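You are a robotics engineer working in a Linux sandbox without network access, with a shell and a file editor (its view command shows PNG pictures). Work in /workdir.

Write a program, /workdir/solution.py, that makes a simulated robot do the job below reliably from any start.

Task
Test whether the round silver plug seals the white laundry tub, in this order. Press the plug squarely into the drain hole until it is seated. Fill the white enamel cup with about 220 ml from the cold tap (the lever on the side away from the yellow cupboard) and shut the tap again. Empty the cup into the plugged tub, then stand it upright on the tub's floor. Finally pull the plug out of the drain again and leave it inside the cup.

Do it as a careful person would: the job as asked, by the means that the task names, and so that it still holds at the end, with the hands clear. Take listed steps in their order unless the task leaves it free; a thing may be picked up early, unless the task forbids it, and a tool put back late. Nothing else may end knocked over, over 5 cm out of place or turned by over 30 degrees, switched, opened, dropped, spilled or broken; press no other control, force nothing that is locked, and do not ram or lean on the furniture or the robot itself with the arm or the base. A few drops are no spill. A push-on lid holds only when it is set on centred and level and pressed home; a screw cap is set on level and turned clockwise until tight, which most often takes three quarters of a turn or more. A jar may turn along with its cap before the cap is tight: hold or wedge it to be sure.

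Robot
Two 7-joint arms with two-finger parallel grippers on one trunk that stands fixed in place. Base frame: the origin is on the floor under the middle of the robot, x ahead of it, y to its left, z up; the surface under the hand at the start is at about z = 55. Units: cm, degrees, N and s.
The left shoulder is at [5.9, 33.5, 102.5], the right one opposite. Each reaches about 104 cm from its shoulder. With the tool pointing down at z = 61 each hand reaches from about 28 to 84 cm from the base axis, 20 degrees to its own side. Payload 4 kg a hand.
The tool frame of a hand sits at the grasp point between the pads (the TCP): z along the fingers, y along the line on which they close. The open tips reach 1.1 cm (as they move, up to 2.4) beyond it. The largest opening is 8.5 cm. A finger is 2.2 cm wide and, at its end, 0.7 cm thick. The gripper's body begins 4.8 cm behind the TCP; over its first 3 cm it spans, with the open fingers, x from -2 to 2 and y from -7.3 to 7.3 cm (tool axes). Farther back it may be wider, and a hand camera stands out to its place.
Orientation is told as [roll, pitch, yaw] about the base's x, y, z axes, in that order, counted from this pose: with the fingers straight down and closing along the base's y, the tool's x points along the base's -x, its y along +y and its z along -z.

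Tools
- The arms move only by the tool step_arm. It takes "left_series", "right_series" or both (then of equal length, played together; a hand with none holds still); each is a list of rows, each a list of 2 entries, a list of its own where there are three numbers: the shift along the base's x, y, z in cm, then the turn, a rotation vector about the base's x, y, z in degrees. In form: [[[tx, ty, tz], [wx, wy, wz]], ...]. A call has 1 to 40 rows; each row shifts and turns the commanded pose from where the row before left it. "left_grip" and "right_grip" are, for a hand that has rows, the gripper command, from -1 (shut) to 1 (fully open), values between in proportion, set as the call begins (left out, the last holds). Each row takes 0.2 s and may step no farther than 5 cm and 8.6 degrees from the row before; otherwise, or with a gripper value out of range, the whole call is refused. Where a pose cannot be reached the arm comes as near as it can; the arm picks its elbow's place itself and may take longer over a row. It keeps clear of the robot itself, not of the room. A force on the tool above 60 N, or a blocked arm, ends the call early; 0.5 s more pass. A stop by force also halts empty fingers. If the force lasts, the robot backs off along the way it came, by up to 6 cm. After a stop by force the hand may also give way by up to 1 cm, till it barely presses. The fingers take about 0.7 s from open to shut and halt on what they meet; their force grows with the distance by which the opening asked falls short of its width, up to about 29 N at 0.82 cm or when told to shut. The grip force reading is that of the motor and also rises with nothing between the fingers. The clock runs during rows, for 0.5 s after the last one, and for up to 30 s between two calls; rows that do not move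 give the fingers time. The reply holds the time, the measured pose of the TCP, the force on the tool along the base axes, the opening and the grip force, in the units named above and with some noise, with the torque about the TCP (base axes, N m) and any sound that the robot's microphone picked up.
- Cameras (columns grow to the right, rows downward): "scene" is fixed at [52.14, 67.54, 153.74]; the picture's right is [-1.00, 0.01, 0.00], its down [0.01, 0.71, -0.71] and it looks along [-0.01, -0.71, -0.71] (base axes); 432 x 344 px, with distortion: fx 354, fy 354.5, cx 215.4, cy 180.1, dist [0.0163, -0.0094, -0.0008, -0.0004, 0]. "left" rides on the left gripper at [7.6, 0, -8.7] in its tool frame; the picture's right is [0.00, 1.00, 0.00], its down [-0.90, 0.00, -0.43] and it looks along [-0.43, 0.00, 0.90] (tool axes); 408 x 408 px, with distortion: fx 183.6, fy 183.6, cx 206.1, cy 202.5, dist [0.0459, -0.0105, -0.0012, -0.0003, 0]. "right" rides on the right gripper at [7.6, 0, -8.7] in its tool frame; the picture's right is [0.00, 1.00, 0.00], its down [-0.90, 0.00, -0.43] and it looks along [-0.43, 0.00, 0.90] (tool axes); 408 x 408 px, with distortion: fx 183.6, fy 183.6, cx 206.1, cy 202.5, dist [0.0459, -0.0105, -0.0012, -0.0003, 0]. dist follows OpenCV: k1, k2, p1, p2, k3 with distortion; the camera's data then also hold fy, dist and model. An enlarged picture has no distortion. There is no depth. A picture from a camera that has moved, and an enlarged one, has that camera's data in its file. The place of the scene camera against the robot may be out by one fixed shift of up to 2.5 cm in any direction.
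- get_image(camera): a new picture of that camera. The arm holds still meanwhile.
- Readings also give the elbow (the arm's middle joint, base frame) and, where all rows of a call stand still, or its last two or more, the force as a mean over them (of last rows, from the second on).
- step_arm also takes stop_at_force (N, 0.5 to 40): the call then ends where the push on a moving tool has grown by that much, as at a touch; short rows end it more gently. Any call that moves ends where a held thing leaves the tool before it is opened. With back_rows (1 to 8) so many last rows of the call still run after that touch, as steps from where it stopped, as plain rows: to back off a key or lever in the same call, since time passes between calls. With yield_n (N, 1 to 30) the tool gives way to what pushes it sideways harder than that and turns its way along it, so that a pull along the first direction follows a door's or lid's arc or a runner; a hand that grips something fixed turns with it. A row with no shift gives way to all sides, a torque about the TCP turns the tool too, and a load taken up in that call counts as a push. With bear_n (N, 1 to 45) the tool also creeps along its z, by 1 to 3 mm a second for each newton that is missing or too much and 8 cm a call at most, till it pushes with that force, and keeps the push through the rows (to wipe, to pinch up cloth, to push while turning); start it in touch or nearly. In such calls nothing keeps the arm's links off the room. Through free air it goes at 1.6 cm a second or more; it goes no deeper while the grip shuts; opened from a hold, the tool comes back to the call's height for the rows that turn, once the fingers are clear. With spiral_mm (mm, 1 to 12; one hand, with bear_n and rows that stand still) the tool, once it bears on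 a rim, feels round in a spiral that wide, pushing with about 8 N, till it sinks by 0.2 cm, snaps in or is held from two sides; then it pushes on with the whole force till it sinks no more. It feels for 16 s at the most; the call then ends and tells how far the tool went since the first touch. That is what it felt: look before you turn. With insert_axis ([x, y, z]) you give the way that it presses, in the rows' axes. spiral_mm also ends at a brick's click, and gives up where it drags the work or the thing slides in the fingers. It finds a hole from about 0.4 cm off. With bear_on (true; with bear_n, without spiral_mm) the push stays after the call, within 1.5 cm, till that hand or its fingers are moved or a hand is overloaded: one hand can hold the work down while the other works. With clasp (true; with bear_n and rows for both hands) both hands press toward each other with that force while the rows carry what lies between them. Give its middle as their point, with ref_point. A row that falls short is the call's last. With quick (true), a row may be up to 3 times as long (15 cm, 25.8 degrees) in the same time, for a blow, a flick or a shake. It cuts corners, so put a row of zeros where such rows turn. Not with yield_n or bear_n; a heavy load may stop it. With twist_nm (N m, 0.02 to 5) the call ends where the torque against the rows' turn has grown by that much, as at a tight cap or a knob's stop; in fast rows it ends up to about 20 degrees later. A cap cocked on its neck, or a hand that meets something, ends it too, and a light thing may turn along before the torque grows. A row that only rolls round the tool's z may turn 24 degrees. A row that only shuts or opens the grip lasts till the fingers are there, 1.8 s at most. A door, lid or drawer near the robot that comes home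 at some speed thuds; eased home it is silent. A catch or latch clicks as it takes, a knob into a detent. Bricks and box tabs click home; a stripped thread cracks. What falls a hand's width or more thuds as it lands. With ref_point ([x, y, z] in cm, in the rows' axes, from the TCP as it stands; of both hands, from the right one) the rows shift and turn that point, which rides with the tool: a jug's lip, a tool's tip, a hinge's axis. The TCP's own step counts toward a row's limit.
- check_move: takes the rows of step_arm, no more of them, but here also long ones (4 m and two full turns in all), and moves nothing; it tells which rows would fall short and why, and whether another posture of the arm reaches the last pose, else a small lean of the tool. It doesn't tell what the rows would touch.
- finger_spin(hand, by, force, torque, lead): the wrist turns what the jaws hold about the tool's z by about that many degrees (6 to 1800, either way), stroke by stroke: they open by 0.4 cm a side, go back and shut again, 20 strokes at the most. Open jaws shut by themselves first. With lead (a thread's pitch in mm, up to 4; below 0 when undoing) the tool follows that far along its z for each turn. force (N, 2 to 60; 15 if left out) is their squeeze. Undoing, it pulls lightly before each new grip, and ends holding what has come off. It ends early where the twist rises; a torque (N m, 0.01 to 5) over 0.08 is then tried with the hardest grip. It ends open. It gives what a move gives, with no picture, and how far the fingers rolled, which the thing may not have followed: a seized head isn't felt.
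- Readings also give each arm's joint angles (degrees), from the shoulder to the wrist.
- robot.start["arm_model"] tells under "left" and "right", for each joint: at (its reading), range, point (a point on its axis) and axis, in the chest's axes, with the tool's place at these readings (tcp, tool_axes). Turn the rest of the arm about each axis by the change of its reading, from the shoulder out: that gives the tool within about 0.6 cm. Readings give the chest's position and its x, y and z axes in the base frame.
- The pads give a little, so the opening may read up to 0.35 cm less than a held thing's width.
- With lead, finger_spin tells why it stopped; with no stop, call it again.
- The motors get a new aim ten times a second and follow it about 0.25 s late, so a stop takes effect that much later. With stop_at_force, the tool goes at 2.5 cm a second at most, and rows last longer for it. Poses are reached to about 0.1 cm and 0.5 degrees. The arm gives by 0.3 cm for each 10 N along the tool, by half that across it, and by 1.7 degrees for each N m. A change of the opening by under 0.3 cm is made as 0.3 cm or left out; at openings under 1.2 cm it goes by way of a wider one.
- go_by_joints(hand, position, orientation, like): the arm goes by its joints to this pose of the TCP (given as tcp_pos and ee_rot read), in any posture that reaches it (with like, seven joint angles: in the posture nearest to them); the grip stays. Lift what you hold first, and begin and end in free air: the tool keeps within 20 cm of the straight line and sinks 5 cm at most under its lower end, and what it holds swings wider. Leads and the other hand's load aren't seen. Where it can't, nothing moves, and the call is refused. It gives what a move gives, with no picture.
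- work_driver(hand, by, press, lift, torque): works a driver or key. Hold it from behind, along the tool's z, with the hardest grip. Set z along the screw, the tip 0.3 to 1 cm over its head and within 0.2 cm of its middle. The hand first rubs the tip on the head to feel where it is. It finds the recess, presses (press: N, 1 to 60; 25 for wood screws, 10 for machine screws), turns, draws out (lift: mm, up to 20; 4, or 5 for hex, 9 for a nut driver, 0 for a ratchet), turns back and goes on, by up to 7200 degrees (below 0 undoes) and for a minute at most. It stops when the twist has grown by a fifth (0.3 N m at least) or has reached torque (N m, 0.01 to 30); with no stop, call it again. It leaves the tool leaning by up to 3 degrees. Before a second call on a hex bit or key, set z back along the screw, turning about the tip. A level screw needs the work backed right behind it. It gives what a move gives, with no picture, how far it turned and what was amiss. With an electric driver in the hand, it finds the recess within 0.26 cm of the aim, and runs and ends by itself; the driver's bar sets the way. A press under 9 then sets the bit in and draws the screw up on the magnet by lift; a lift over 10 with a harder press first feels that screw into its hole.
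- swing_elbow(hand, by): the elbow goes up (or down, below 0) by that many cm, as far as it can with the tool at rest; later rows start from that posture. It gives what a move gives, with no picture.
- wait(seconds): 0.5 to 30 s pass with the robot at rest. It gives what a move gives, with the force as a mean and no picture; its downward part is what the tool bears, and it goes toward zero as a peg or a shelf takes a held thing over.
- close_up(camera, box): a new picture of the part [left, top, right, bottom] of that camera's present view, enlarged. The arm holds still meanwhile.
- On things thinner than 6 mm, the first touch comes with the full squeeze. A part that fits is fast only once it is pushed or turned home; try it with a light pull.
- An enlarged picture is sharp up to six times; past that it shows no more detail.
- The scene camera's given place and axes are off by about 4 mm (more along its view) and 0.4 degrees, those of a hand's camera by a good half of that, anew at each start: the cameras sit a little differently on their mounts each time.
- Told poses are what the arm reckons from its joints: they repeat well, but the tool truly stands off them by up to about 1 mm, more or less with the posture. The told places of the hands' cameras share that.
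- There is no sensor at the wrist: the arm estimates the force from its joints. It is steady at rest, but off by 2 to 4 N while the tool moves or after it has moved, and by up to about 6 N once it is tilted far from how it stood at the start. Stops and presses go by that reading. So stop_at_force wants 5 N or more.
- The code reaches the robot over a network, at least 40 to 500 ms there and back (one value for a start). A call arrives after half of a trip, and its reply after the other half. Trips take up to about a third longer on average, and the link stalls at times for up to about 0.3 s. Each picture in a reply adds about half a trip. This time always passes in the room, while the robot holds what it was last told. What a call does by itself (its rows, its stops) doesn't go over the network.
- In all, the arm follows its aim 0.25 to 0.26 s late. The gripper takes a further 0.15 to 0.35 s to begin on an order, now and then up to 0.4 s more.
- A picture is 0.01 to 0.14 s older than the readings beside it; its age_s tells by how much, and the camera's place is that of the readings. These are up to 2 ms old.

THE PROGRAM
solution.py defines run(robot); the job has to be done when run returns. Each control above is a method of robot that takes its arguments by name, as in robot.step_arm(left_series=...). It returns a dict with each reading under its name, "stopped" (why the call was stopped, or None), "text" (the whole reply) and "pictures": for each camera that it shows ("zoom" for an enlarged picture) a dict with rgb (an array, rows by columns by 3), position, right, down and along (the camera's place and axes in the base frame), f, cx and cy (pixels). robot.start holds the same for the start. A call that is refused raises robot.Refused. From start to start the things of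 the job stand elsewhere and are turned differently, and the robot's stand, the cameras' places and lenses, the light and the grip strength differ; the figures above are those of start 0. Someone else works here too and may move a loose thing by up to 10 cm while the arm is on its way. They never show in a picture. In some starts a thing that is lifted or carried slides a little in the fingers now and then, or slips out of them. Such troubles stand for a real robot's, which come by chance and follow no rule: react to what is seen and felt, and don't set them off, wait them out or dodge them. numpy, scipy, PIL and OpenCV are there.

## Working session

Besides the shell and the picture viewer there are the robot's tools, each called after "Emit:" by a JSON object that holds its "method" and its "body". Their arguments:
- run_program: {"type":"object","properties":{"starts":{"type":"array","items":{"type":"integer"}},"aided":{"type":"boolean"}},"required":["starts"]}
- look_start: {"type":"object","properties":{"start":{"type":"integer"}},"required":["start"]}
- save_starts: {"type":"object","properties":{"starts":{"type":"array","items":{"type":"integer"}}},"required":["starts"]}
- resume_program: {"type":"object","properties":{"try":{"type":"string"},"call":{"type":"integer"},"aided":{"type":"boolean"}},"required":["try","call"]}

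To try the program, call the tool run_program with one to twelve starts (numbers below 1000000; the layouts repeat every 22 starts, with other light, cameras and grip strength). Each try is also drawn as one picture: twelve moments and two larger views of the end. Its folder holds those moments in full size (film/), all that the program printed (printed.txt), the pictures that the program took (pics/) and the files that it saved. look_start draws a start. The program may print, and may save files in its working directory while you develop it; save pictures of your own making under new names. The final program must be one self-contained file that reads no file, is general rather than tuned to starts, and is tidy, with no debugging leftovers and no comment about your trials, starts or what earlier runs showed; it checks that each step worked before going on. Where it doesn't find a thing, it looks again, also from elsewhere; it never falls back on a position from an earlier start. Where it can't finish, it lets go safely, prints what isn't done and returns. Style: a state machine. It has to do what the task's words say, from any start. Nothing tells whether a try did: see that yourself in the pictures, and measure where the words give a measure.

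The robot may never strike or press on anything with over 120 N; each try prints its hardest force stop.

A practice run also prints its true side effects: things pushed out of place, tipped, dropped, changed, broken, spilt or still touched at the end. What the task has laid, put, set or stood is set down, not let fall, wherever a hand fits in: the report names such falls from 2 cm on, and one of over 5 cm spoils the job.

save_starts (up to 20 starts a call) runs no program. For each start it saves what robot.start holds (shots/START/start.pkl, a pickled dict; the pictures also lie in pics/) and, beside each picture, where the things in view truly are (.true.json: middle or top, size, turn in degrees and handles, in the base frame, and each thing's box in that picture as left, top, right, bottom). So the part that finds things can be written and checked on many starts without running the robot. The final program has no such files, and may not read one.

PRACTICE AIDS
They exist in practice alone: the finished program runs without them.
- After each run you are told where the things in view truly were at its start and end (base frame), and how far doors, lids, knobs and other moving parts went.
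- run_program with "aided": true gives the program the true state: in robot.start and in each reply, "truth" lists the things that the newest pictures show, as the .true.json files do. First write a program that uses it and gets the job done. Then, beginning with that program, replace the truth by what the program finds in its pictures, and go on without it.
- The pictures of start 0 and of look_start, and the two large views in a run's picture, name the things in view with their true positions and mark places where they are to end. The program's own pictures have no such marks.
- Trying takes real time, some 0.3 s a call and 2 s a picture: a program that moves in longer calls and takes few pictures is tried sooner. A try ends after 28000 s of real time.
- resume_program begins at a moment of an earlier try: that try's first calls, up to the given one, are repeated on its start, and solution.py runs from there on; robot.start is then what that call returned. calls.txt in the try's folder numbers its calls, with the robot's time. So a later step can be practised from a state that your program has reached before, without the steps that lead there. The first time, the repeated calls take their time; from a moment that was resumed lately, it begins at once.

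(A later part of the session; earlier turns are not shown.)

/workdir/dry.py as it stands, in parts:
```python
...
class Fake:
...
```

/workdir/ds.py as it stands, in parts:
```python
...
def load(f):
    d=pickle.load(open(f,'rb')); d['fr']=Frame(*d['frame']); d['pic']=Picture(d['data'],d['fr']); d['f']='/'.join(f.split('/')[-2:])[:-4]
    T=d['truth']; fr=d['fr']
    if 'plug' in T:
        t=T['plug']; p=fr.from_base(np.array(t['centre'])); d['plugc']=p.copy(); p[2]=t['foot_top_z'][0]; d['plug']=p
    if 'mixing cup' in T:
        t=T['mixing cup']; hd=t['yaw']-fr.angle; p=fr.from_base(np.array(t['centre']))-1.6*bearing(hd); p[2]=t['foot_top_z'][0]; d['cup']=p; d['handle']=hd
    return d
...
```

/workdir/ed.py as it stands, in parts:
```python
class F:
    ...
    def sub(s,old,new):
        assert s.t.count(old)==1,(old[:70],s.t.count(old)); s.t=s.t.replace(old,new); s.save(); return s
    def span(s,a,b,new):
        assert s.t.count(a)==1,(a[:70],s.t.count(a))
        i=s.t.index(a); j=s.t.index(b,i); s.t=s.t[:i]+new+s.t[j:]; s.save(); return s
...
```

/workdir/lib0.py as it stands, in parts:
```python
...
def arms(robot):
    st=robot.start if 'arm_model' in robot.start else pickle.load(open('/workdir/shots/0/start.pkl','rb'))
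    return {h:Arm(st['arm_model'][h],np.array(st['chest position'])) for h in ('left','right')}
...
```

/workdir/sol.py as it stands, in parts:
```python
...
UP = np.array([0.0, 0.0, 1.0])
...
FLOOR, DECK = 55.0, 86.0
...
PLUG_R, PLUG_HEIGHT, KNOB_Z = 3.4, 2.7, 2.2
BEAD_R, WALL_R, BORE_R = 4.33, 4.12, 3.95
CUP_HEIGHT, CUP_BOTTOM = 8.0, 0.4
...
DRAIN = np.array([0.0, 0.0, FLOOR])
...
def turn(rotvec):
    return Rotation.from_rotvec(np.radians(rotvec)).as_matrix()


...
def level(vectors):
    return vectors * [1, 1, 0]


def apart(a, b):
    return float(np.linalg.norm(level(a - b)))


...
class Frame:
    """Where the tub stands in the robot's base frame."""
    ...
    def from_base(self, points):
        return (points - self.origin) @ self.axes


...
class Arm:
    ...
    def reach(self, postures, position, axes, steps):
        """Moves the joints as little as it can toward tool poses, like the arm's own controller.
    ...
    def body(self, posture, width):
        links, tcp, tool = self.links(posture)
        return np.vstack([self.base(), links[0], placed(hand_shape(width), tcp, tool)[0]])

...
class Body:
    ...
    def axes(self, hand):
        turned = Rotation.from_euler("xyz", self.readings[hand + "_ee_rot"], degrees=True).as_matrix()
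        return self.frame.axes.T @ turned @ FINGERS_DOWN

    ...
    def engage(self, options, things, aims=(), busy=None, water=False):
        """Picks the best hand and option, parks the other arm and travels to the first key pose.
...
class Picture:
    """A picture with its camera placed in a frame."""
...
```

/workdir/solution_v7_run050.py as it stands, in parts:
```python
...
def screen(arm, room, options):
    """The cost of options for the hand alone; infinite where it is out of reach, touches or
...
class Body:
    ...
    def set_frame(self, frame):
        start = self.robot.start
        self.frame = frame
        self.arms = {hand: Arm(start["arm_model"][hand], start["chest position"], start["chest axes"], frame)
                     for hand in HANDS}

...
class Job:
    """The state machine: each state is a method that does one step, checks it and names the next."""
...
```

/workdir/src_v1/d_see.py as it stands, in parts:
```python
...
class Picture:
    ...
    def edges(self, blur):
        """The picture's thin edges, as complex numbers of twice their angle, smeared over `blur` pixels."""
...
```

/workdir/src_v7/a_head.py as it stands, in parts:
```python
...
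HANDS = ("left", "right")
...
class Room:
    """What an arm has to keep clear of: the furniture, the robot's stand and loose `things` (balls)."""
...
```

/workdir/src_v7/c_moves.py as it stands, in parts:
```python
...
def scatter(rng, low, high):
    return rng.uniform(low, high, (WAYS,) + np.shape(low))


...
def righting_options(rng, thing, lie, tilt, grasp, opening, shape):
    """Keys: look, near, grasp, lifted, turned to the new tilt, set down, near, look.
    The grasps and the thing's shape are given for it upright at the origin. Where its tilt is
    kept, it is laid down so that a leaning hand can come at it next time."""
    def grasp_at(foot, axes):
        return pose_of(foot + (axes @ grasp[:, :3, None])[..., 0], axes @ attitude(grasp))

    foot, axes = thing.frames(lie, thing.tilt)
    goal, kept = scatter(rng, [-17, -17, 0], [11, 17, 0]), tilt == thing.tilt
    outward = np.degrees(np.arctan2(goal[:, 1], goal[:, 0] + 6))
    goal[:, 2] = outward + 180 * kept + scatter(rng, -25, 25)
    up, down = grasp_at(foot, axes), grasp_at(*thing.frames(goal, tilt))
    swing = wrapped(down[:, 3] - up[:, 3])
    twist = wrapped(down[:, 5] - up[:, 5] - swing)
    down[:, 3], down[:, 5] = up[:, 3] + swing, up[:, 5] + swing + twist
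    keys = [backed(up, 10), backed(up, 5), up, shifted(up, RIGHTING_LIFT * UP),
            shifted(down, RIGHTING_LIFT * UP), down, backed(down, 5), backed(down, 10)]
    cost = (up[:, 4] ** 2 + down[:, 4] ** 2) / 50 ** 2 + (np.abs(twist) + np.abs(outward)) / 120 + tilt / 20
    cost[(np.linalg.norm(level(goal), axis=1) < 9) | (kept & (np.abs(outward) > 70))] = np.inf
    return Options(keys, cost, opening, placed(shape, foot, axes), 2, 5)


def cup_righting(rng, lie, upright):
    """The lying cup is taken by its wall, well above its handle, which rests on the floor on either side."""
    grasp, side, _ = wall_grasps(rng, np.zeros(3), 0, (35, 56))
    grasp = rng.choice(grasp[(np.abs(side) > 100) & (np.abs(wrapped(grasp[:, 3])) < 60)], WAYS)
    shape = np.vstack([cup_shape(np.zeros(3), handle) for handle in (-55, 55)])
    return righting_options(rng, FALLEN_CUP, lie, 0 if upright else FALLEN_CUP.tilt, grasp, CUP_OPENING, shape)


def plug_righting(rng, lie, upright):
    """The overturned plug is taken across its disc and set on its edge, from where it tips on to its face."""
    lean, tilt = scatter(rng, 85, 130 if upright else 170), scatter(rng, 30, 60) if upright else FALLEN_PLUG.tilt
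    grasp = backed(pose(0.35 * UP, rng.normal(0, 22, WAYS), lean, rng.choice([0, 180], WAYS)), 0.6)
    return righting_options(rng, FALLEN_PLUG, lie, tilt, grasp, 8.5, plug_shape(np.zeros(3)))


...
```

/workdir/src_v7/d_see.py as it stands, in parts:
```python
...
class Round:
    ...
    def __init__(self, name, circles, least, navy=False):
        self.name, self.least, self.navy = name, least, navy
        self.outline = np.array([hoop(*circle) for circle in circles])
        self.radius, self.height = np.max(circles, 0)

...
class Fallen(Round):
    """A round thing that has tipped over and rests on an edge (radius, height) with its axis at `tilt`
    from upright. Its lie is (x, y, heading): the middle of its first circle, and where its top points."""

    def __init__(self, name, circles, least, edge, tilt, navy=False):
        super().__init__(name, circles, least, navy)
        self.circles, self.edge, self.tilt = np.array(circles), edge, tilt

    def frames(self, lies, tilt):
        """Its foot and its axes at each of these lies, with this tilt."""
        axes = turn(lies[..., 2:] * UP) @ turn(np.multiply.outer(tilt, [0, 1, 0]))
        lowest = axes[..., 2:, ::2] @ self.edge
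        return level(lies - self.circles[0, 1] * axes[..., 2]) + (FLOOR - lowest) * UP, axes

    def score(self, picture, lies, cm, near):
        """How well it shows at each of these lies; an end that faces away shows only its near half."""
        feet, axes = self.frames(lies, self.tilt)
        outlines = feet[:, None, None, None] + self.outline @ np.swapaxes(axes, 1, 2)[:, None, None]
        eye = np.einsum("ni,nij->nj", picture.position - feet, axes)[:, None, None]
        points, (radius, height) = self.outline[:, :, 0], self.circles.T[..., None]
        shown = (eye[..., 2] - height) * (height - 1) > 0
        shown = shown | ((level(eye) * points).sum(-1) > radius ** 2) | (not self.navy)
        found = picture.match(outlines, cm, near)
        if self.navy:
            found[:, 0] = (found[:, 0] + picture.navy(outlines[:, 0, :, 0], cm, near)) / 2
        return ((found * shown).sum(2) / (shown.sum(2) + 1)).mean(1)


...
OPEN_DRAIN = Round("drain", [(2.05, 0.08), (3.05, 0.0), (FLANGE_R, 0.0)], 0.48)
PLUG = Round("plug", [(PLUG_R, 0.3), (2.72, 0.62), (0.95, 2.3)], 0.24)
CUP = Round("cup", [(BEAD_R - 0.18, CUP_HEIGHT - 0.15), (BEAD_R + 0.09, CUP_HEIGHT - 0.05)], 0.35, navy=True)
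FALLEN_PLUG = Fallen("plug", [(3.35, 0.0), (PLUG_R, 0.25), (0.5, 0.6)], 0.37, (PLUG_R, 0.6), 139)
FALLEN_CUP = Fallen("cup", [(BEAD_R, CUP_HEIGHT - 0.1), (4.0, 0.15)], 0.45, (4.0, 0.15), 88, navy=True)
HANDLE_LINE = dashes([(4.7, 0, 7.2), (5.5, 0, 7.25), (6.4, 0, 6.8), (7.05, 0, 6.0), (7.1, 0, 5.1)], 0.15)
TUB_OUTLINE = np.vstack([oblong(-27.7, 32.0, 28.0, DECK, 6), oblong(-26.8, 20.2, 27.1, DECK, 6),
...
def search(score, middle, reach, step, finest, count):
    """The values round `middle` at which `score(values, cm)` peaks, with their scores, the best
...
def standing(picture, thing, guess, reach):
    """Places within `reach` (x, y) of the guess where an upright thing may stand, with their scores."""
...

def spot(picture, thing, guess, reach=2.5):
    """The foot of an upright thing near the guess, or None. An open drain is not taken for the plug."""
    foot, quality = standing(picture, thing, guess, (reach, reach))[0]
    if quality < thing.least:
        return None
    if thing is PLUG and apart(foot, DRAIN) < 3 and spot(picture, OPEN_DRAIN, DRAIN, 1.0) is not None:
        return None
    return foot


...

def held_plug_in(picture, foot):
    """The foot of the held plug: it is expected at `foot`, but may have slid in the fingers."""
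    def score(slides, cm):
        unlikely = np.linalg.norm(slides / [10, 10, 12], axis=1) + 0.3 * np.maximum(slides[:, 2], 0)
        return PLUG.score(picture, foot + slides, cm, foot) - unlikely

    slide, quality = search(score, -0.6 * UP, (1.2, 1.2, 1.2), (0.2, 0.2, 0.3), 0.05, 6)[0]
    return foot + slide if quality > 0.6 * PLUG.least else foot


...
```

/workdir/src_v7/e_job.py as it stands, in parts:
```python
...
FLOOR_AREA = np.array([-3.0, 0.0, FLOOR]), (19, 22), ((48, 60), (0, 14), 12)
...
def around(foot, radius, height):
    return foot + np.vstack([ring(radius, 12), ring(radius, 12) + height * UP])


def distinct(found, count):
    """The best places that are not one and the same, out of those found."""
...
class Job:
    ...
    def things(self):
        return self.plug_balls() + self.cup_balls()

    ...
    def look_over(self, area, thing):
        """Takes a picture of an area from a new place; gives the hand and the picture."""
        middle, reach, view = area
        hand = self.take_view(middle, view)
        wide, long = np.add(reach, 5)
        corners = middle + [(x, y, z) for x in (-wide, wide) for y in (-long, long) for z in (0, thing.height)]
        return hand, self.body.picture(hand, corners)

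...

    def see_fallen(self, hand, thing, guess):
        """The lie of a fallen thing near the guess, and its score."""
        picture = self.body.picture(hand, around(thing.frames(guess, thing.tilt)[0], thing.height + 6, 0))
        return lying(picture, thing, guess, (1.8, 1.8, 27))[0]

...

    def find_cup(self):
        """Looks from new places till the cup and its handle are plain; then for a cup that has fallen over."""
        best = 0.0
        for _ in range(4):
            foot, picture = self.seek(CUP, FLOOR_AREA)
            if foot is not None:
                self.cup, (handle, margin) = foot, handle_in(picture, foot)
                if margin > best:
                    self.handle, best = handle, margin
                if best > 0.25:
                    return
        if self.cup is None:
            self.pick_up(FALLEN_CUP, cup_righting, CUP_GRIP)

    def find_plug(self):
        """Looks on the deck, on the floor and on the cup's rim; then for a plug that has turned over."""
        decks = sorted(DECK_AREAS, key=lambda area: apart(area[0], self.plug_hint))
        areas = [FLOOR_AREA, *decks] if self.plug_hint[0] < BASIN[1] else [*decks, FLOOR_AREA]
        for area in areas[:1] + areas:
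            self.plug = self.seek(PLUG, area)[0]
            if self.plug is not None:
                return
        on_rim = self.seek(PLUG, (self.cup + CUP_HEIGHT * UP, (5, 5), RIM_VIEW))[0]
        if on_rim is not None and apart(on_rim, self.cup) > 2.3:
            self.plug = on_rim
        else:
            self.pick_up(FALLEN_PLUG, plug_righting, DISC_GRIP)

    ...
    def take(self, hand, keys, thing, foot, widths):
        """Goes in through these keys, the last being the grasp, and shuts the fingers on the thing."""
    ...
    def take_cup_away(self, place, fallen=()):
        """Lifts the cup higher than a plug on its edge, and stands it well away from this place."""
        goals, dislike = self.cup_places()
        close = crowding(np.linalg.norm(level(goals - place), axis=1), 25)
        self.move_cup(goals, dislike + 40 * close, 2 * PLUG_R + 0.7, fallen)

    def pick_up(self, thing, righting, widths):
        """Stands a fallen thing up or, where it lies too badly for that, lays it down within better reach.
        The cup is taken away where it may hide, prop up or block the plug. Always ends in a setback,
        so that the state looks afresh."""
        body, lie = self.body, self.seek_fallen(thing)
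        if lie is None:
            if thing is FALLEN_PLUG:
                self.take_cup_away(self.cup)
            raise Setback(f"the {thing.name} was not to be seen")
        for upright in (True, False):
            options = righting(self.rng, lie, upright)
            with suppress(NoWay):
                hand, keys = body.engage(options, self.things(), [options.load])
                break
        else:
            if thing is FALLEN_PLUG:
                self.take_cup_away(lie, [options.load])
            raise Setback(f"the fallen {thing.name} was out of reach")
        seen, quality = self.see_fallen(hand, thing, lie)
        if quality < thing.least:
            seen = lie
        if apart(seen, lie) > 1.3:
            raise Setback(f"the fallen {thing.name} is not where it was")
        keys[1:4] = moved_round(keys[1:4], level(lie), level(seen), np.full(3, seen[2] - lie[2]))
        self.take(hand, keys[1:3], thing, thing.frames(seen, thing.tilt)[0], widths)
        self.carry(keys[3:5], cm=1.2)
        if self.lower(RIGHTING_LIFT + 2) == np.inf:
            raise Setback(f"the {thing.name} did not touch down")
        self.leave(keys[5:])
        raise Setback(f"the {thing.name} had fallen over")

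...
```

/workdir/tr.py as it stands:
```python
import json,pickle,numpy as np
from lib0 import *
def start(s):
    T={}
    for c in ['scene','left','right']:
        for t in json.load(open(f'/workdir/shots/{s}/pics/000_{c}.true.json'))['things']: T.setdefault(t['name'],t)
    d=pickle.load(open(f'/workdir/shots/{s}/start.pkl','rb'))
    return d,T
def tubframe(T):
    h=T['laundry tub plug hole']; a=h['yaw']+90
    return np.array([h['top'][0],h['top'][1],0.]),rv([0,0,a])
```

```bash
cd /workdir && cat > h3.py <<'EOF'
from ed import F
d=F('src/d_see.py')
d.sub('''FALLEN_PLUG = Fallen("plug", [(3.35, 0.0), (PLUG_R, 0.25), (0.5, 0.6)], 0.37, (PLUG_R, 0.6), 139)
''','''FALLEN_PLUG = Fallen("plug", [(3.35, 0.0), (PLUG_R, 0.25), (0.5, 0.6)], 0.37, (PLUG_R, 0.6), 139)
PLUG_ON_KNOB = Fallen("plug", FALLEN_PLUG.circles, FALLEN_PLUG.least, (0.0, PLUG_HEIGHT), 180)
''')
d.span('def spot(picture','def held_plug_in','''def drain_is_open(picture):
    return spot(picture, OPEN_DRAIN, DRAIN, 1.0) is not None


def spot(picture, thing, guess, reach=2.5):
    """The foot of an upright thing near the guess, or None. An open drain is not taken for the plug."""
    foot, quality = standing(picture, thing, guess, (reach, reach))[0]
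    if quality < thing.least or (thing is PLUG and apart(foot, DRAIN) < 3 and drain_is_open(picture)):
        return None
    return foot


def lying(picture, thing, guess, reach):
    """Lies within `reach` (x, y, heading) of the guess that a fallen thing may have, with their scores.
    An open drain is not taken for it."""
    def score(lies, cm):
        return thing.score(picture, lies, cm, level(guess) + FLOOR * UP) * (np.hypot(*lies.T[:2]) >= off_drain)

    step, off_drain = 0.3 if reach[0] < 4 else 0.8, 2.5 * drain_is_open(picture)
    return search(score, guess, reach, (step, step, 18 * step), 0.05, 12)


''')
c=F('src/c_moves.py')
c.sub('''    The grasps and the thing's shape are given for it upright at the origin. Where its tilt is
    kept, it is laid down so that a leaning hand can come at it next time."""''','''    The grasps and the thing's shape are given for it upright at the origin. Where it is not
    stood up, it is laid down so that a leaning hand can come at it next time."""''')
c.sub('''    goal, kept = scatter(rng, [-17, -17, 0], [11, 17, 0]), tilt == thing.tilt
''','''    any_side = turn(scatter(rng, -180, 180)[:, None] * UP * (thing.tilt == 180))
    goal, laid = scatter(rng, [-17, -17, 0], [11, 17, 0]), tilt > 80
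''')
c.sub('outward + 180 * kept +','outward + 180 * laid +')
c.sub('up, down = grasp_at(foot, axes), grasp_at','up, down = grasp_at(foot, any_side @ axes), grasp_at')
c.sub('(kept & (np.abs','(laid & (np.abs')
c.sub('def cup_righting(rng, lie, upright):','def cup_righting(rng, thing, lie, upright):')
c.sub('return righting_options(rng, FALLEN_CUP, lie, 0 if upright else FALLEN_CUP.tilt,','return righting_options(rng, thing, lie, 0 if upright else thing.tilt,')
c.sub('def plug_righting(rng, lie, upright):','def plug_righting(rng, thing, lie, upright):')
c.sub('return righting_options(rng, FALLEN_PLUG, lie, tilt,','return righting_options(rng, thing, lie, tilt,')
e=F('src/e_job.py')
e.span('    def see_fallen(','    def find_cup(','''    def see_fallen(self, hand, kinds, guess):
        """How a thing that has fallen in one of these ways may lie near the guess: scores, ways and lies."""
        picture = self.body.picture(hand, around(kinds[0].frames(guess, kinds[0].tilt)[0], kinds[0].height + 6, 0))
        return [(quality, kind, lie) for kind in kinds for lie, quality in lying(picture, kind, guess, (1.8, 1.8, 27))
                if quality >= kind.least]

    def seek_fallen(self, kinds):
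        """The way in which a thing has fallen, and its lie anywhere on the tub's floor or None."""
        hand, picture = self.look_over(FLOOR_AREA, kinds[0])
        guesses = distinct(lying(picture, kinds[0], level(FLOOR_AREA[0]), (*FLOOR_AREA[1], 180)), 4)
        found = [each for guess in guesses for each in self.see_fallen(hand, kinds, guess)]
        return max(found, key=lambda each: each[0])[1:] if found else (kinds[0], None)

''')
e.sub('self.pick_up(FALLEN_CUP, cup_righting','self.pick_up([FALLEN_CUP], cup_righting')
e.sub('self.pick_up(FALLEN_PLUG, plug_righting','self.pick_up([FALLEN_PLUG, PLUG_ON_KNOB], plug_righting')
e.sub('def pick_up(self, thing, righting, widths):','def pick_up(self, kinds, righting, widths):')
e.sub('''        body, lie = self.body, self.seek_fallen(thing)
        if lie is None:
            if thing is FALLEN_PLUG:''','''        thing, lie = self.seek_fallen(kinds)
        if lie is None:
            if thing is not FALLEN_CUP:''')
e.sub('options = righting(self.rng, lie, upright)','options = righting(self.rng, thing, lie, upright)')
e.sub('hand, keys = body.engage(options, self.things(), [options.load])','hand, keys = self.body.engage(options, self.things(), [options.load])')
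e.sub('''            if thing is FALLEN_PLUG:
                self.take_cup_away(lie,''','''            if thing is not FALLEN_CUP:
                self.take_cup_away(lie,''')
e.span('        seen, quality = self.see_fallen(hand, thing, lie)','        self.take(hand, keys[1:3], thing, thing.frames','''        seen = next((seen for _, _, seen in self.see_fallen(hand, [thing], lie) if apart(seen, lie) < 0.8), lie)
        keys[1:4, :3] += level(seen - lie)
''')
EOF
python3 h3.py && python3 build.py && awk 'length>120' sol.py; diff solution_v7.py sol.py; grep -n "righting\|FALLEN" stress*.py dry.py | head
```

```text
788,789c788,789
<     The grasps and the thing's shape are given for it upright at the origin. Where its tilt is
<     kept, it is laid down so that a leaning hand can come at it next time."""
---
>     The grasps and the thing's shape are given for it upright at the origin. Where it is not
>     stood up, it is laid down so that a leaning hand can come at it next time."""
794c794,795
<     goal, kept = scatter(rng, [-17, -17, 0], [11, 17, 0]), tilt == thing.tilt
---
>     any_side = turn(scatter(rng, -180, 180)[:, None] * UP * (thing.tilt == 180))
>     goal, laid = scatter(rng, [-17, -17, 0], [11, 17, 0]), tilt > 80
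796,797c797,798
<     goal[:, 2] = outward + 180 * kept + scatter(rng, -25, 25)
<     up, down = grasp_at(foot, axes), grasp_at(*thing.frames(goal, tilt))
---
>     goal[:, 2] = outward + 180 * laid + scatter(rng, -25, 25)
>     up, down = grasp_at(foot, any_side @ axes), grasp_at(*thing.frames(goal, tilt))
804c805
<     cost[(np.linalg.norm(level(goal), axis=1) < 9) | (kept & (np.abs(outward) > 70))] = np.inf
---
>     cost[(np.linalg.norm(level(goal), axis=1) < 9) | (laid & (np.abs(outward) > 70))] = np.inf
808c809
< def cup_righting(rng, lie, upright):
---
> def cup_righting(rng, thing, lie, upright):
813c814
<     return righting_options(rng, FALLEN_CUP, lie, 0 if upright else FALLEN_CUP.tilt, grasp, CUP_OPENING, shape)
---
>     return righting_options(rng, thing, lie, 0 if upright else thing.tilt, grasp, CUP_OPENING, shape)
816c817
< def plug_righting(rng, lie, upright):
---
> def plug_righting(rng, thing, lie, upright):
820c821
<     return righting_options(rng, FALLEN_PLUG, lie, tilt, grasp, 8.5, plug_shape(np.zeros(3)))
---
>     return righting_options(rng, thing, lie, tilt, grasp, 8.5, plug_shape(np.zeros(3)))
899a901
> PLUG_ON_KNOB = Fallen("plug", FALLEN_PLUG.circles, FALLEN_PLUG.least, (0.0, PLUG_HEIGHT), 180)
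1015a1018,1021
> def drain_is_open(picture):
>     return spot(picture, OPEN_DRAIN, DRAIN, 1.0) is not None
> 
> 
1019,1021c1025
<     if quality < thing.least:
<         return None
<     if thing is PLUG and apart(foot, DRAIN) < 3 and spot(picture, OPEN_DRAIN, DRAIN, 1.0) is not None:
---
>     if quality < thing.least or (thing is PLUG and apart(foot, DRAIN) < 3 and drain_is_open(picture)):
1028c1032
<     The rings of the drain are not taken for it."""
---
>     An open drain is not taken for it."""
1030c1034
<         return thing.score(picture, lies, cm, level(guess) + FLOOR * UP) * (np.hypot(*lies.T[:2]) > 2.5)
---
>         return thing.score(picture, lies, cm, level(guess) + FLOOR * UP) * (np.hypot(*lies.T[:2]) >= off_drain)
1032c1036
<     step = 0.3 if reach[0] < 4 else 0.8
---
>     step, off_drain = 0.3 if reach[0] < 4 else 0.8, 2.5 * drain_is_open(picture)
1183,1193c1187,1198
<     def see_fallen(self, hand, thing, guess):
<         """The lie of a fallen thing near the guess, and its score."""
<         picture = self.body.picture(hand, around(thing.frames(guess, thing.tilt)[0], thing.height + 6, 0))
<         return lying(picture, thing, guess, (1.8, 1.8, 27))[0]
< 
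<     def seek_fallen(self, thing):
<         """The lie of a fallen thing anywhere on the tub's floor, or None."""
<         hand, picture = self.look_over(FLOOR_AREA, thing)
<         guesses = distinct(lying(picture, thing, level(FLOOR_AREA[0]), (*FLOOR_AREA[1], 180)), 4)
<         lie, quality = max((self.see_fallen(hand, thing, guess) for guess in guesses), key=lambda found: found[1])
<         return lie if quality >= thing.least else None
---
>     def see_fallen(self, hand, kinds, guess):
>         """How a thing that has fallen in one of these ways may lie near the guess: scores, ways and lies."""
>         picture = self.body.picture(hand, around(kinds[0].frames(guess, kinds[0].tilt)[0], kinds[0].height + 6, 0))
>         return [(quality, kind, lie) for kind in kinds for lie, quality in lying(picture, kind, guess, (1.8, 1.8, 27))
>                 if quality >= kind.least]
> 
>     def seek_fallen(self, kinds):
>         """The way in which a thing has fallen, and its lie anywhere on the tub's floor or None."""
>         hand, picture = self.look_over(FLOOR_AREA, kinds[0])
>         guesses = distinct(lying(picture, kinds[0], level(FLOOR_AREA[0]), (*FLOOR_AREA[1], 180)), 4)
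>         found = [each for guess in guesses for each in self.see_fallen(hand, kinds, guess)]
>         return max(found, key=lambda each: each[0])[1:] if found else (kinds[0], None)
1207c1212
<             self.pick_up(FALLEN_CUP, cup_righting, CUP_GRIP)
---
>             self.pick_up([FALLEN_CUP], cup_righting, CUP_GRIP)
1221c1226
<             self.pick_up(FALLEN_PLUG, plug_righting, DISC_GRIP)
---
>             self.pick_up([FALLEN_PLUG, PLUG_ON_KNOB], plug_righting, DISC_GRIP)
1374c1379
<     def pick_up(self, thing, righting, widths):
---
>     def pick_up(self, kinds, righting, widths):
1378c1383
<         body, lie = self.body, self.seek_fallen(thing)
---
>         thing, lie = self.seek_fallen(kinds)
1380c1385
<             if thing is FALLEN_PLUG:
---
>             if thing is not FALLEN_CUP:
1384c1389
<             options = righting(self.rng, lie, upright)
---
>             options = righting(self.rng, thing, lie, upright)
1386c1391
<                 hand, keys = body.engage(options, self.things(), [options.load])
---
>                 hand, keys = self.body.engage(options, self.things(), [options.load])
1389c1394
<             if thing is FALLEN_PLUG:
---
>             if thing is not FALLEN_CUP:
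1392,1397c1397,1398
<         seen, quality = self.see_fallen(hand, thing, lie)
<         if quality < thing.least:
<             seen = lie
<         if apart(seen, lie) > 1.3:
<             raise Setback(f"the fallen {thing.name} is not where it was")
<         keys[1:4] = moved_round(keys[1:4], level(lie), level(seen), np.full(3, seen[2] - lie[2]))
---
>         seen = next((seen for _, _, seen in self.see_fallen(hand, [thing], lie) if apart(seen, lie) < 0.8), lie)
>         keys[1:4, :3] += level(seen - lie)
```

```bash
cd /workdir && cat stress3.py; sed -n 1,60p dry.py; cat > h4.py <<'EOF'
import sys,glob,pickle,numpy as np
from multiprocessing import Pool
from sol import *
def one(f):
    d=pickle.load(open(f,'rb')); fr=Frame(*d['frame']); t=d['truth'].get('plug')
    if not t or d['caller']=='pick_up': return None
    p=Picture(d['data'],fr); c=fr.from_base(np.array(t['centre'])); g=d['guess']
    if apart(c,g)<3.2: return None
    return f[5:26],[round(float(lying(p,k,g,(1.8,1.8,27))[0][1]),2) for k in (FALLEN_PLUG,PLUG_ON_KNOB)],round(apart(g,DRAIN),1)
if __name__=='__main__':
    R=[r for r in Pool(2).map(one,sorted(glob.glob('runs/*/*_nearplug.pkl'))) if r]
    print(len(R)); print(*sorted(R,key=lambda r:-max(r[1]))[:8],sep='\n')
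EOF
python3 h4.py
```

```text
"""cup anywhere at the beginning of a state.  usage: stress2.py state seed starts..."""
import dry,sys
from dry import *
from stress import valid
state,seed=sys.argv[1],int(sys.argv[2])
for n in map(int,sys.argv[3:]):
    r=Fake(n,seed,0); install(r,seed); r.pos['plug']=DRAIN.copy()
    while True:
        q=r.rng.uniform([-24,-25,FLOOR],[18,25,FLOOR]); hd=r.rng.uniform(-180,180)
        if valid(r,'cup',q,hd) and (np.abs(q[1])>15 or not -14<q[0]<9): break
    if state=='stow_plug' and n%3: q=DRAIN+r.rng.uniform(11.5,16)*bearing(r.rng.uniform(90,270)+r.frame.angle*-1)
    r.pos['cup'],r.hd=q,hd
    while True:
        p=r.rng.uniform([-24,-25,FLOOR],[18,25,FLOOR])
        if valid(r,'plug',p,hd): break
    r.pos['plug']=p; r.pos['cup']=q; r.ml=220 if state=='check_plug' else 0
    def find_tub(job):
        job.body.set_frame(r.frame); job.plug_hint=DRAIN; job.pours=int(state=='stow_plug'); return state
    Job.find_tub=find_tub; Job.place_cup=lambda job:'done'
    t=time.process_time(); out=io.StringIO()
    with contextlib.redirect_stdout(out): sol.run(r)
    lines=[l for l in out.getvalue().splitlines() if 'holds about' not in l]
    print('OK ' if lines[-1].startswith('Done') else 'BAD',state,seed,n,'cup',q[:2],'%.0f'%hd,'plug',p[:2],'cpu %.0f'%(time.process_time()-t),dict(Counter(r.log)) or '',dict(Counter(l[11:70] for l in lines[:-1])) or '',flush=True)
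"""Dry run: kinematic fake robot + perfect perception.  usage: dry.py seed mover starts..."""
import sys,time,io,contextlib,os
os.environ['OMP_NUM_THREADS']='1'; os.environ['OPENBLAS_NUM_THREADS']='1'
import numpy as np, sol
from sol import *
from tr import start
np.set_printoptions(precision=1,suppress=True,linewidth=200)
class World: pass
W=World()
class Fake:
    class Refused(Exception): pass
    def __init__(s,n,seed,mover):
        d,T=start(n); s.start=d; s.rng=np.random.default_rng(1000*seed+n)
        h=T['laundry tub plug hole']; s.frame=Frame(h['top'][0]+s.rng.normal(0,.2),h['top'][1]+s.rng.normal(0,.2),h['yaw']+90+s.rng.normal(0,.3))
        fr=s.frame; s.pos={}
        s.pos['plug']=fr.from_base(np.array(T['plug']['centre'])); s.pos['plug'][2]=DECK
        c=T['mixing cup']; s.hd=c['yaw']-fr.angle; s.pos['cup']=fr.from_base(np.array(c['centre']))-1.6*bearing(s.hd); s.pos['cup'][2]=FLOOR
        s.arms={h:Arm(d['arm_model'][h],d['chest position'],d['chest axes'],fr) for h in HANDS}
        s.q={h:np.array(d[h+'_joint angles'],float) for h in HANDS}; s.w={h:8.5 for h in HANDS}; s.pen={h:0 for h in HANDS}
        s.held=None; s.t=0; s.ml=0; s.lever=0; s.moves=mover; s.log=[]
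    def pose(s,h): t,a=s.arms[h].forward(s.q[h])[:2]; return t[0],a[0]
    def reply(s,stopped=None,dt=1):
        s.t+=dt; r={'clock':s.t,'stopped':stopped}
        for h in HANDS:
            t,a=s.pose(h); r[h+'_tcp_pos']=s.frame.to_base(t); r[h+'_joint angles']=s.q[h]; r[h+'_width']=s.w[h]
            r[h+'_ee_rot']=Rotation.from_matrix(s.frame.axes@a@np.diag([-1.,1,-1])).as_euler('xyz',degrees=True); r[h+'_wrist_force']=np.array([0,0,16*s.pen[h]])
        return r
    def wait(s,seconds):
        if s.held and s.held[1]=='lever' and s.lever>5: s.ml+=3.3*seconds
        if s.held and s.held[1]=='cup' and (s.pose(s.held[0])[1]@s.held[3])[2,2]<-0.2: s.ml=0
        return s.reply(dt=seconds)
    def go_by_joints(s,hand,position,orientation,like): s.q[hand]=np.array(like); return s.reply(dt=2.5)
    def shove(s,name):
        room=Room(s.frame); p=s.pos[name]; o=s.pos['cup' if name=='plug' else 'plug']
        for _ in range(200):
            n=p+s.rng.uniform(4,10)*bearing(s.rng.uniform(0,360))
            shape=plug_shape(n) if name=='plug' else cup_shape(n,s.hd)
            if n[2]>RIM and not(23.6<n[0]<28.8 and abs(n[1])<24.5): continue
            cupat,plugat=(n,o) if name=='cup' else (o,n)
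            if plugat[2]<RIM and (apart(cupat,plugat)<8.3 or apart(cupat+6*bearing(s.hd),plugat)<5): continue
            if n[2]<RIM and not(BASIN[0]<n[0]<BASIN[1] and abs(n[1])<BASIN[2]): continue
            if room.gap(shape,headroom=4).min()>0.5: s.pos[name]=n; s.log.append('MOVE %s %s'%(name,n)); return
    def step_arm(s,stop_at_force=None,bear_n=None,insert_axis=None,**a):
        h='left' if 'left_series' in a else 'right'; rows=np.array(a[h+'_series'],float)@s.frame.axes; t,ax=s.pose(h)
        if h+'_grip' in a:
            w=(a[h+'_grip']+1)*4.25; s.w[h]=w
            if w>0.1:
                if s.held and s.held[0]==h and s.held[1]!='lever':
                    n=s.held[1]; s.pos[n][2]=DECK if s.pos[n][2]>80 else FLOOR
                    if n=='cup': v=ax@s.held[4]; s.hd=np.degrees(np.arctan2(v[1],v[0]))
                if s.held and s.held[0]==h: s.held=None
            else:
                near=[n for n,z,r in(('plug',KNOB_Z,1.2),('cup',7,5.5)) if np.linalg.norm(t+1.7*ax[:,2]-s.pos[n]-z*UP)<r]
                if near and s.moves and s.rng.random()<0.35: s.moves-=1; s.shove(near[0])
                elif near: n=near[0]; s.held=(h,n,(s.pos[n]-t)@ax,ax.T,bearing(s.hd)@ax); s.w[h]=2.05 if n=='plug' else 0.85
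                elif np.linalg.norm(t-COLD_LEVER)<2: s.held=(h,'lever'); s.w[h]=1.5
            return s.reply()
        t=t-s.pen[h]*UP
        for sh,rv in rows:
            t=t+sh; ax=turn(rv)@ax; pen=0
290
('032_start152/276_near', [0.36, 0.28], 11.7)
('048_start167/241_near', [0.32, 0.23], 12.3)
('049_start175/550_near', [0.32, 0.22], 17.9)
('032_start158/271_near', [0.27, 0.31], 11.8)
('049_start175/551_near', [0.31, 0.21], 19.0)
('032_start152/307_near', [0.3, 0.18], 16.2)
('041_start134/048_near', [0.3, 0.15], 2.5)
('048_start165/149_near', [0.3, 0.2], 14.7)
```

```bash
cd /workdir && cat > h5.py <<'EOF'
import dry,sys
from dry import *
from multiprocessing import Pool
def one(a):
    n,seed=a
    r=Fake(n,seed,0); job=Job(r); b=job.body; b.set_frame(r.frame)
    lie=r.rng.uniform([-19,-20,-180],[14,20,180]) if seed%3 else r.rng.uniform([-2,-2,-180],[2,2,180])
    out=[]
    for up in (True,False):
        o=plug_righting(b.rng,PLUG_ON_KNOB,lie,up)
        try: h,k=b.engage(o,[],[o.load]); out.append('%s up %s down %s'%(h,k[2],k[5])); break
        except NoWay: out.append('NoWay')
    return '%d drain at %s lie %s %s'%(n,r.frame.origin[:2],lie[:2],out)
if __name__=='__main__':
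    for r in Pool(2).map(one,[(n,s) for n in (10,11,13,20,21) for s in range(6)]): print(r)
EOF
time python3 h5.py; ls shots | tr '\n' ' '
```

```text
10 drain at [71.4 -6.3] lie [-1.4  0.1] ['NoWay', 'NoWay']
10 drain at [71.3 -6.1] lie [13.4 14. ] ['NoWay', 'NoWay']
10 drain at [71.4 -6.3] lie [-11.1  14.3] ['NoWay', 'NoWay']
10 drain at [71.4 -6.2] lie [-1.6 -0.1] ['NoWay', 'NoWay']
10 drain at [71.7 -6.2] lie [  7.9 -15.8] ['NoWay', 'NoWay']
10 drain at [71.6 -6.2] lie [-17.   15.9] ['NoWay', 'NoWay']
11 drain at [64.6 -5.9] lie [-1.9 -1.4] ['NoWay', 'NoWay']
11 drain at [64.5 -6.1] lie [-16.3 -15.9] ['NoWay', 'NoWay']
11 drain at [64.4 -6.2] lie [-11.2   6.2] ['NoWay', 'NoWay']
11 drain at [64.8 -6.1] lie [ 0.2 -0.1] ['NoWay', 'NoWay']
11 drain at [64.7 -6.4] lie [2.9 8.7] ['NoWay', 'NoWay']
11 drain at [64.7 -6. ] lie [-12.5  19.8] ['NoWay', 'NoWay']
13 drain at [61.7 -0.6] lie [-1.  -1.7] ['NoWay', 'NoWay']
13 drain at [61.4 -0.2] lie [-4.2  8.5] ['NoWay', 'NoWay']
13 drain at [61.2  0.1] lie [12.  13.5] ['NoWay', 'NoWay']
13 drain at [61.5 -0. ] lie [-1.2  0.8] ['NoWay', 'NoWay']
13 drain at [61.4  0.1] lie [ 0.5 18.3] ['NoWay', 'NoWay']
13 drain at [61.2 -0.3] lie [-12.1  -3.7] ['NoWay', 'NoWay']
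20 drain at [56.2 -4.8] lie [ 0.1 -0.4] ['NoWay', 'NoWay']
20 drain at [56.6 -5.1] lie [  4.3 -16.4] ['NoWay', 'NoWay']
20 drain at [56.6 -5. ] lie [ 4.7 -6.7] ['NoWay', 'NoWay']
20 drain at [56.  -4.8] lie [-1.9  1.7] ['NoWay', 'NoWay']
20 drain at [56.5 -5. ] lie [-17.1  16.3] ['NoWay', 'NoWay']
20 drain at [56.2 -5.1] lie [-4.1 -1.2] ['NoWay', 'NoWay']
21 drain at [55.1 41.6] lie [-1.6  0.5] ['NoWay', 'NoWay']
21 drain at [55.3 41.6] lie [-13.2  18.1] ['NoWay', 'NoWay']
21 drain at [55.  41.2] lie [-8.5  5. ] ['NoWay', 'NoWay']
21 drain at [55.3 41.2] lie [-1.6 -1.3] ['NoWay', 'NoWay']
21 drain at [55.  41.4] lie [5.3 3.4] ['NoWay', 'NoWay']
21 drain at [55.6 41.2] lie [ 4.9 -4.1] ['NoWay', 'NoWay']
0 1 10 11 12 13 14 15 16 17 18 19 2 20 21 22 23 24 25 26 27 28 29 3 30 31 32 33 34 35 36 37 38 39 4 5 6 7 8 9 
real	0m19.160s
user	0m36.105s
sys	0m0.198s
```

```bash
cd /workdir && cat > h6.py <<'EOF'
import dry,sys
from dry import *
r=Fake(20,0,0); job=Job(r); b=job.body; b.set_frame(r.frame)
lie=np.array([-3.,4,30])
for kind in (FALLEN_PLUG,PLUG_ON_KNOB):
  for up in (True,False):
    o=plug_righting(b.rng,kind,lie,up)
    print(kind.tilt,up,np.isfinite(o.cost).sum(),[np.isfinite(screen(b.arms[h],Room(b.frame),o)).sum() for h in HANDS], o.load[:3], kind.frames(lie,kind.tilt)[0])
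    print(o.keys[np.argmin(o.cost)])
EOF
python3 h6.py; sed -n 75,135p src/a_head.py
```

```text
139 True 8787 [np.int64(231), np.int64(76)] [[-4.3  3.2 55.   0.5]
 [-4.8  4.9 55.4  0.5]
 [-4.4  6.4 56.3  0.5]] [-3.   4.  57.7]
[[   3.6    8.    64.9 -149.1   45.1 -179.4]
 [   0.6    6.2   61.4 -149.1   45.1 -179.4]
 [  -2.4    4.3   57.8 -149.1   45.1 -179.4]
 [  -2.4    4.3   63.8 -149.1   45.1 -179.4]
 [   9.2   -0.5   63.3   20.8   55.    -0.5]
 [   9.2   -0.5   57.3   20.8   55.    -0.5]
 [   5.4   -1.9   60.2   20.8   55.    -0.5]
 [   1.6   -3.4   63.    20.8   55.    -0.5]]
139 False 3359 [np.int64(0), np.int64(0)] [[-4.3  3.2 55.   0.5]
 [-4.8  4.9 55.4  0.5]
 [-4.4  6.4 56.3  0.5]] [-3.   4.  57.7]
[[ -3.3   3.5  68.   51.7   4.2  23.7]
 [ -3.1   3.8  63.   51.7   4.2  23.7]
 [ -2.8   4.1  58.   51.7   4.2  23.7]
 [ -2.8   4.1  64.   51.7   4.2  23.7]
 [  9.1  -7.6  64.  150.6   4.2  23.7]
 [  9.1  -7.6  58.  150.6   4.2  23.7]
 [  9.4  -7.8  63.  150.6   4.2  23.7]
 [  9.7  -8.   68.  150.6   4.2  23.7]]
180 True 8796 [np.int64(0), np.int64(0)] [[-5.5  2.6 56.7  0.5]
 [-5.9  4.3 56.7  0.5]
 [-5.2  5.9 56.7  0.5]] [-3.   4.  57.7]
[[  5.3  -0.9  61.7 149.7  65.8 180. ]
 [  1.4   1.4  59.6 149.7  65.8 180. ]
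 [ -2.5   3.7  57.6 149.7  65.8 180. ]
 [ -2.5   3.7  63.6 149.7  65.8 180. ]
 [ 10.3  -1.3  60.  -17.7  59.3   7. ]
 [ 10.3  -1.3  54.  -17.7  59.3   7. ]
 [  6.2   0.   56.5 -17.7  59.3   7. ]
 [  2.1   1.3  59.1 -17.7  59.3   7. ]]
180 False 3452 [np.int64(0), np.int64(0)] [[-5.5  2.6 56.7  0.5]
 [-5.9  4.3 56.7  0.5]
 [-5.2  5.9 56.7  0.5]] [-3.   4.  57.7]
[[ -6.7   2.9  67.2  16.1  21.   -0. ]
 [ -4.9   3.4  62.6  16.1  21.   -0. ]
 [ -3.2   3.9  57.9  16.1  21.   -0. ]
 [ -3.2   3.9  63.9  16.1  21.   -0. ]
 [ 11.   -1.4  63.3 182.8  20.1 170.2]
 [ 11.   -1.4  57.3 182.8  20.1 170.2]
 [ 12.7  -1.4  62.  182.8  20.1 170.2]
 [ 14.4  -1.3  66.7 182.8  20.1 170.2]]
    return (angle + 180.0) % 360.0 - 180.0


def attitude(poses):
    """Tool axes: the fingers lean from straight down toward the heading, then roll about
    themselves. At roll 0 the camera is on the low side of the hand, at 180 on top."""
    a = np.asarray(poses, float)[..., 3:].reshape(-1, 3) * [1, -1, 1] + [0, 180, 0]
    return Rotation.from_euler("ZYZ", a, degrees=True).as_matrix().reshape(np.shape(poses)[:-1] + (3, 3))


def pose(position, heading, lean, roll):
    angles = np.stack(np.broadcast_arrays(heading, lean, roll), -1).astype(float)
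    return np.concatenate(np.broadcast_arrays(np.asarray(position, float), angles), -1)


def pose_of(position, axes):
    heading, lean, roll = Rotation.from_matrix(axes).as_euler("ZYZ", degrees=True).T
    return pose(position, heading, 180 - lean, roll)


def shifted(poses, by):
    out = np.array(poses, float)
    out[..., :3] += by
    return out


def backed(poses, distance):
    """The poses drawn back along their fingers."""
    return shifted(poses, -attitude(poses)[..., 2] * distance)


def between(keys, cm=3.0, degrees=12.0):
    """Poses along the straight lines through key poses (..., keys, 6), and each one's leg."""
    out, legs = [keys[..., 0, :]], [0]
    for leg in range(1, keys.shape[-2]):
        a, b = keys[..., leg - 1, :], keys[..., leg, :]
        span = np.linalg.norm((b - a)[..., :3], axis=-1).max(), np.abs((b - a)[..., 3:]).sum(-1).max()
        count = int(max(1, np.ceil(span[0] / cm), np.ceil(span[1] / degrees)))
        out += [a + (b - a) * k / count for k in range(1, count + 1)]
        legs += [leg] * count
    return np.stack(out, -2), np.array(legs)


def ring(radius, count):
    return radius * bearing(np.arange(count) * 360.0 / count)


def balls(centres, radius):
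    centres = np.asarray(centres, float)
    return np.concatenate([centres, np.broadcast_to(radius, centres.shape[:-1])[..., None]], -1)


def placed(shape, position, axes):
    """Balls given in a moving frame, at each of its places."""
    centres = shape[..., :3] @ np.swapaxes(axes, -1, -2) + position[..., None, :]
    return np.concatenate([centres, np.broadcast_to(shape[..., 3:], centres.shape[:-1] + (1,))], -1)


def pad_reach(width):
    """How far the finger tips stand beyond the TCP at this opening."""
    return np.sqrt(5.715 ** 2 - (width / 2 - 0.49) ** 2) - 3.3
```

```bash
cd /workdir && cat > h7.py <<'EOF'
from ed import F
d=F('src/d_see.py')
d.sub('''    """A round thing that has tipped over and rests on an edge (radius, height) with its axis at `tilt`
    from upright. Its lie is (x, y, heading): the middle of its first circle, and where its top points."""''',
'''    """A round thing that has tipped over and rests on the lowest of its edges (radius, height), its axis at
    `tilt` from upright. Its lie is (x, y, heading): the middle of its first circle, and where its top points."""''')
d.sub('def __init__(self, name, circles, least, edge, tilt, navy=False):','def __init__(self, name, circles, least, edges, tilt, navy=False):')
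d.sub('self.circles, self.edge, self.tilt = np.array(circles), edge, tilt','self.circles, self.edges, self.tilt = np.array(circles), np.array(edges), tilt')
d.sub('lowest = axes[..., 2:, ::2] @ self.edge\n','lowest = (axes[..., 2:, ::2] @ self.edges.T).min(-1)\n')
d.span('FALLEN_PLUG = Fallen(','HANDLE_LINE =','''FALLEN_PLUG, PLUG_ON_KNOB = (Fallen("plug", [(3.35, 0.0), (PLUG_R, 0.25), (0.5, 0.6)], 0.37,
                                    [(PLUG_R, 0.6), (0.0, PLUG_HEIGHT)], tilt) for tilt in (139, 180))
FALLEN_CUP = Fallen("cup", [(BEAD_R, CUP_HEIGHT - 0.1), (4.0, 0.15)], 0.45, [(4.0, 0.15)], 88, navy=True)
''')
EOF
python3 h7.py && python3 build.py && awk 'length>120' sol.py; time python3 h5.py
```

```text
10 drain at [71.4 -6.3] lie [-1.4  0.1] ['NoWay', 'NoWay']
10 drain at [71.3 -6.1] lie [13.4 14. ] ['NoWay', 'NoWay']
10 drain at [71.4 -6.3] lie [-11.1  14.3] ['NoWay', 'NoWay']
10 drain at [71.4 -6.2] lie [-1.6 -0.1] ['NoWay', 'NoWay']
10 drain at [71.7 -6.2] lie [  7.9 -15.8] ['NoWay', 'NoWay']
10 drain at [71.6 -6.2] lie [-17.   15.9] ['NoWay', 'NoWay']
11 drain at [64.6 -5.9] lie [-1.9 -1.4] ['NoWay', 'NoWay']
11 drain at [64.5 -6.1] lie [-16.3 -15.9] ['NoWay', 'NoWay']
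11 drain at [64.4 -6.2] lie [-11.2   6.2] ['NoWay', 'NoWay']
11 drain at [64.8 -6.1] lie [ 0.2 -0.1] ['NoWay', 'NoWay']
11 drain at [64.7 -6.4] lie [2.9 8.7] ['NoWay', 'NoWay']
11 drain at [64.7 -6. ] lie [-12.5  19.8] ['NoWay', 'NoWay']
13 drain at [61.7 -0.6] lie [-1.  -1.7] ['NoWay', 'NoWay']
13 drain at [61.4 -0.2] lie [-4.2  8.5] ['NoWay', 'NoWay']
13 drain at [61.2  0.1] lie [12.  13.5] ['NoWay', 'NoWay']
13 drain at [61.5 -0. ] lie [-1.2  0.8] ['NoWay', 'NoWay']
13 drain at [61.4  0.1] lie [ 0.5 18.3] ['NoWay', 'NoWay']
13 drain at [61.2 -0.3] lie [-12.1  -3.7] ['NoWay', 'NoWay']
20 drain at [56.2 -4.8] lie [ 0.1 -0.4] ['NoWay', 'NoWay']
20 drain at [56.6 -5.1] lie [  4.3 -16.4] ['NoWay', 'NoWay']
20 drain at [56.6 -5. ] lie [ 4.7 -6.7] ['NoWay', 'NoWay']
20 drain at [56.  -4.8] lie [-1.9  1.7] ['NoWay', 'NoWay']
20 drain at [56.5 -5. ] lie [-17.1  16.3] ['NoWay', 'NoWay']
20 drain at [56.2 -5.1] lie [-4.1 -1.2] ['NoWay', 'NoWay']
21 drain at [55.1 41.6] lie [-1.6  0.5] ['NoWay', 'NoWay']
21 drain at [55.3 41.6] lie [-13.2  18.1] ['NoWay', 'NoWay']
21 drain at [55.  41.2] lie [-8.5  5. ] ['NoWay', 'NoWay']
21 drain at [55.3 41.2] lie [-1.6 -1.3] ['NoWay', 'NoWay']
21 drain at [55.  41.4] lie [5.3 3.4] ['NoWay', 'NoWay']
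21 drain at [55.6 41.2] lie [ 4.9 -4.1] ['NoWay', 'NoWay']
real	0m20.382s
user	0m37.587s
sys	0m0.359s
```

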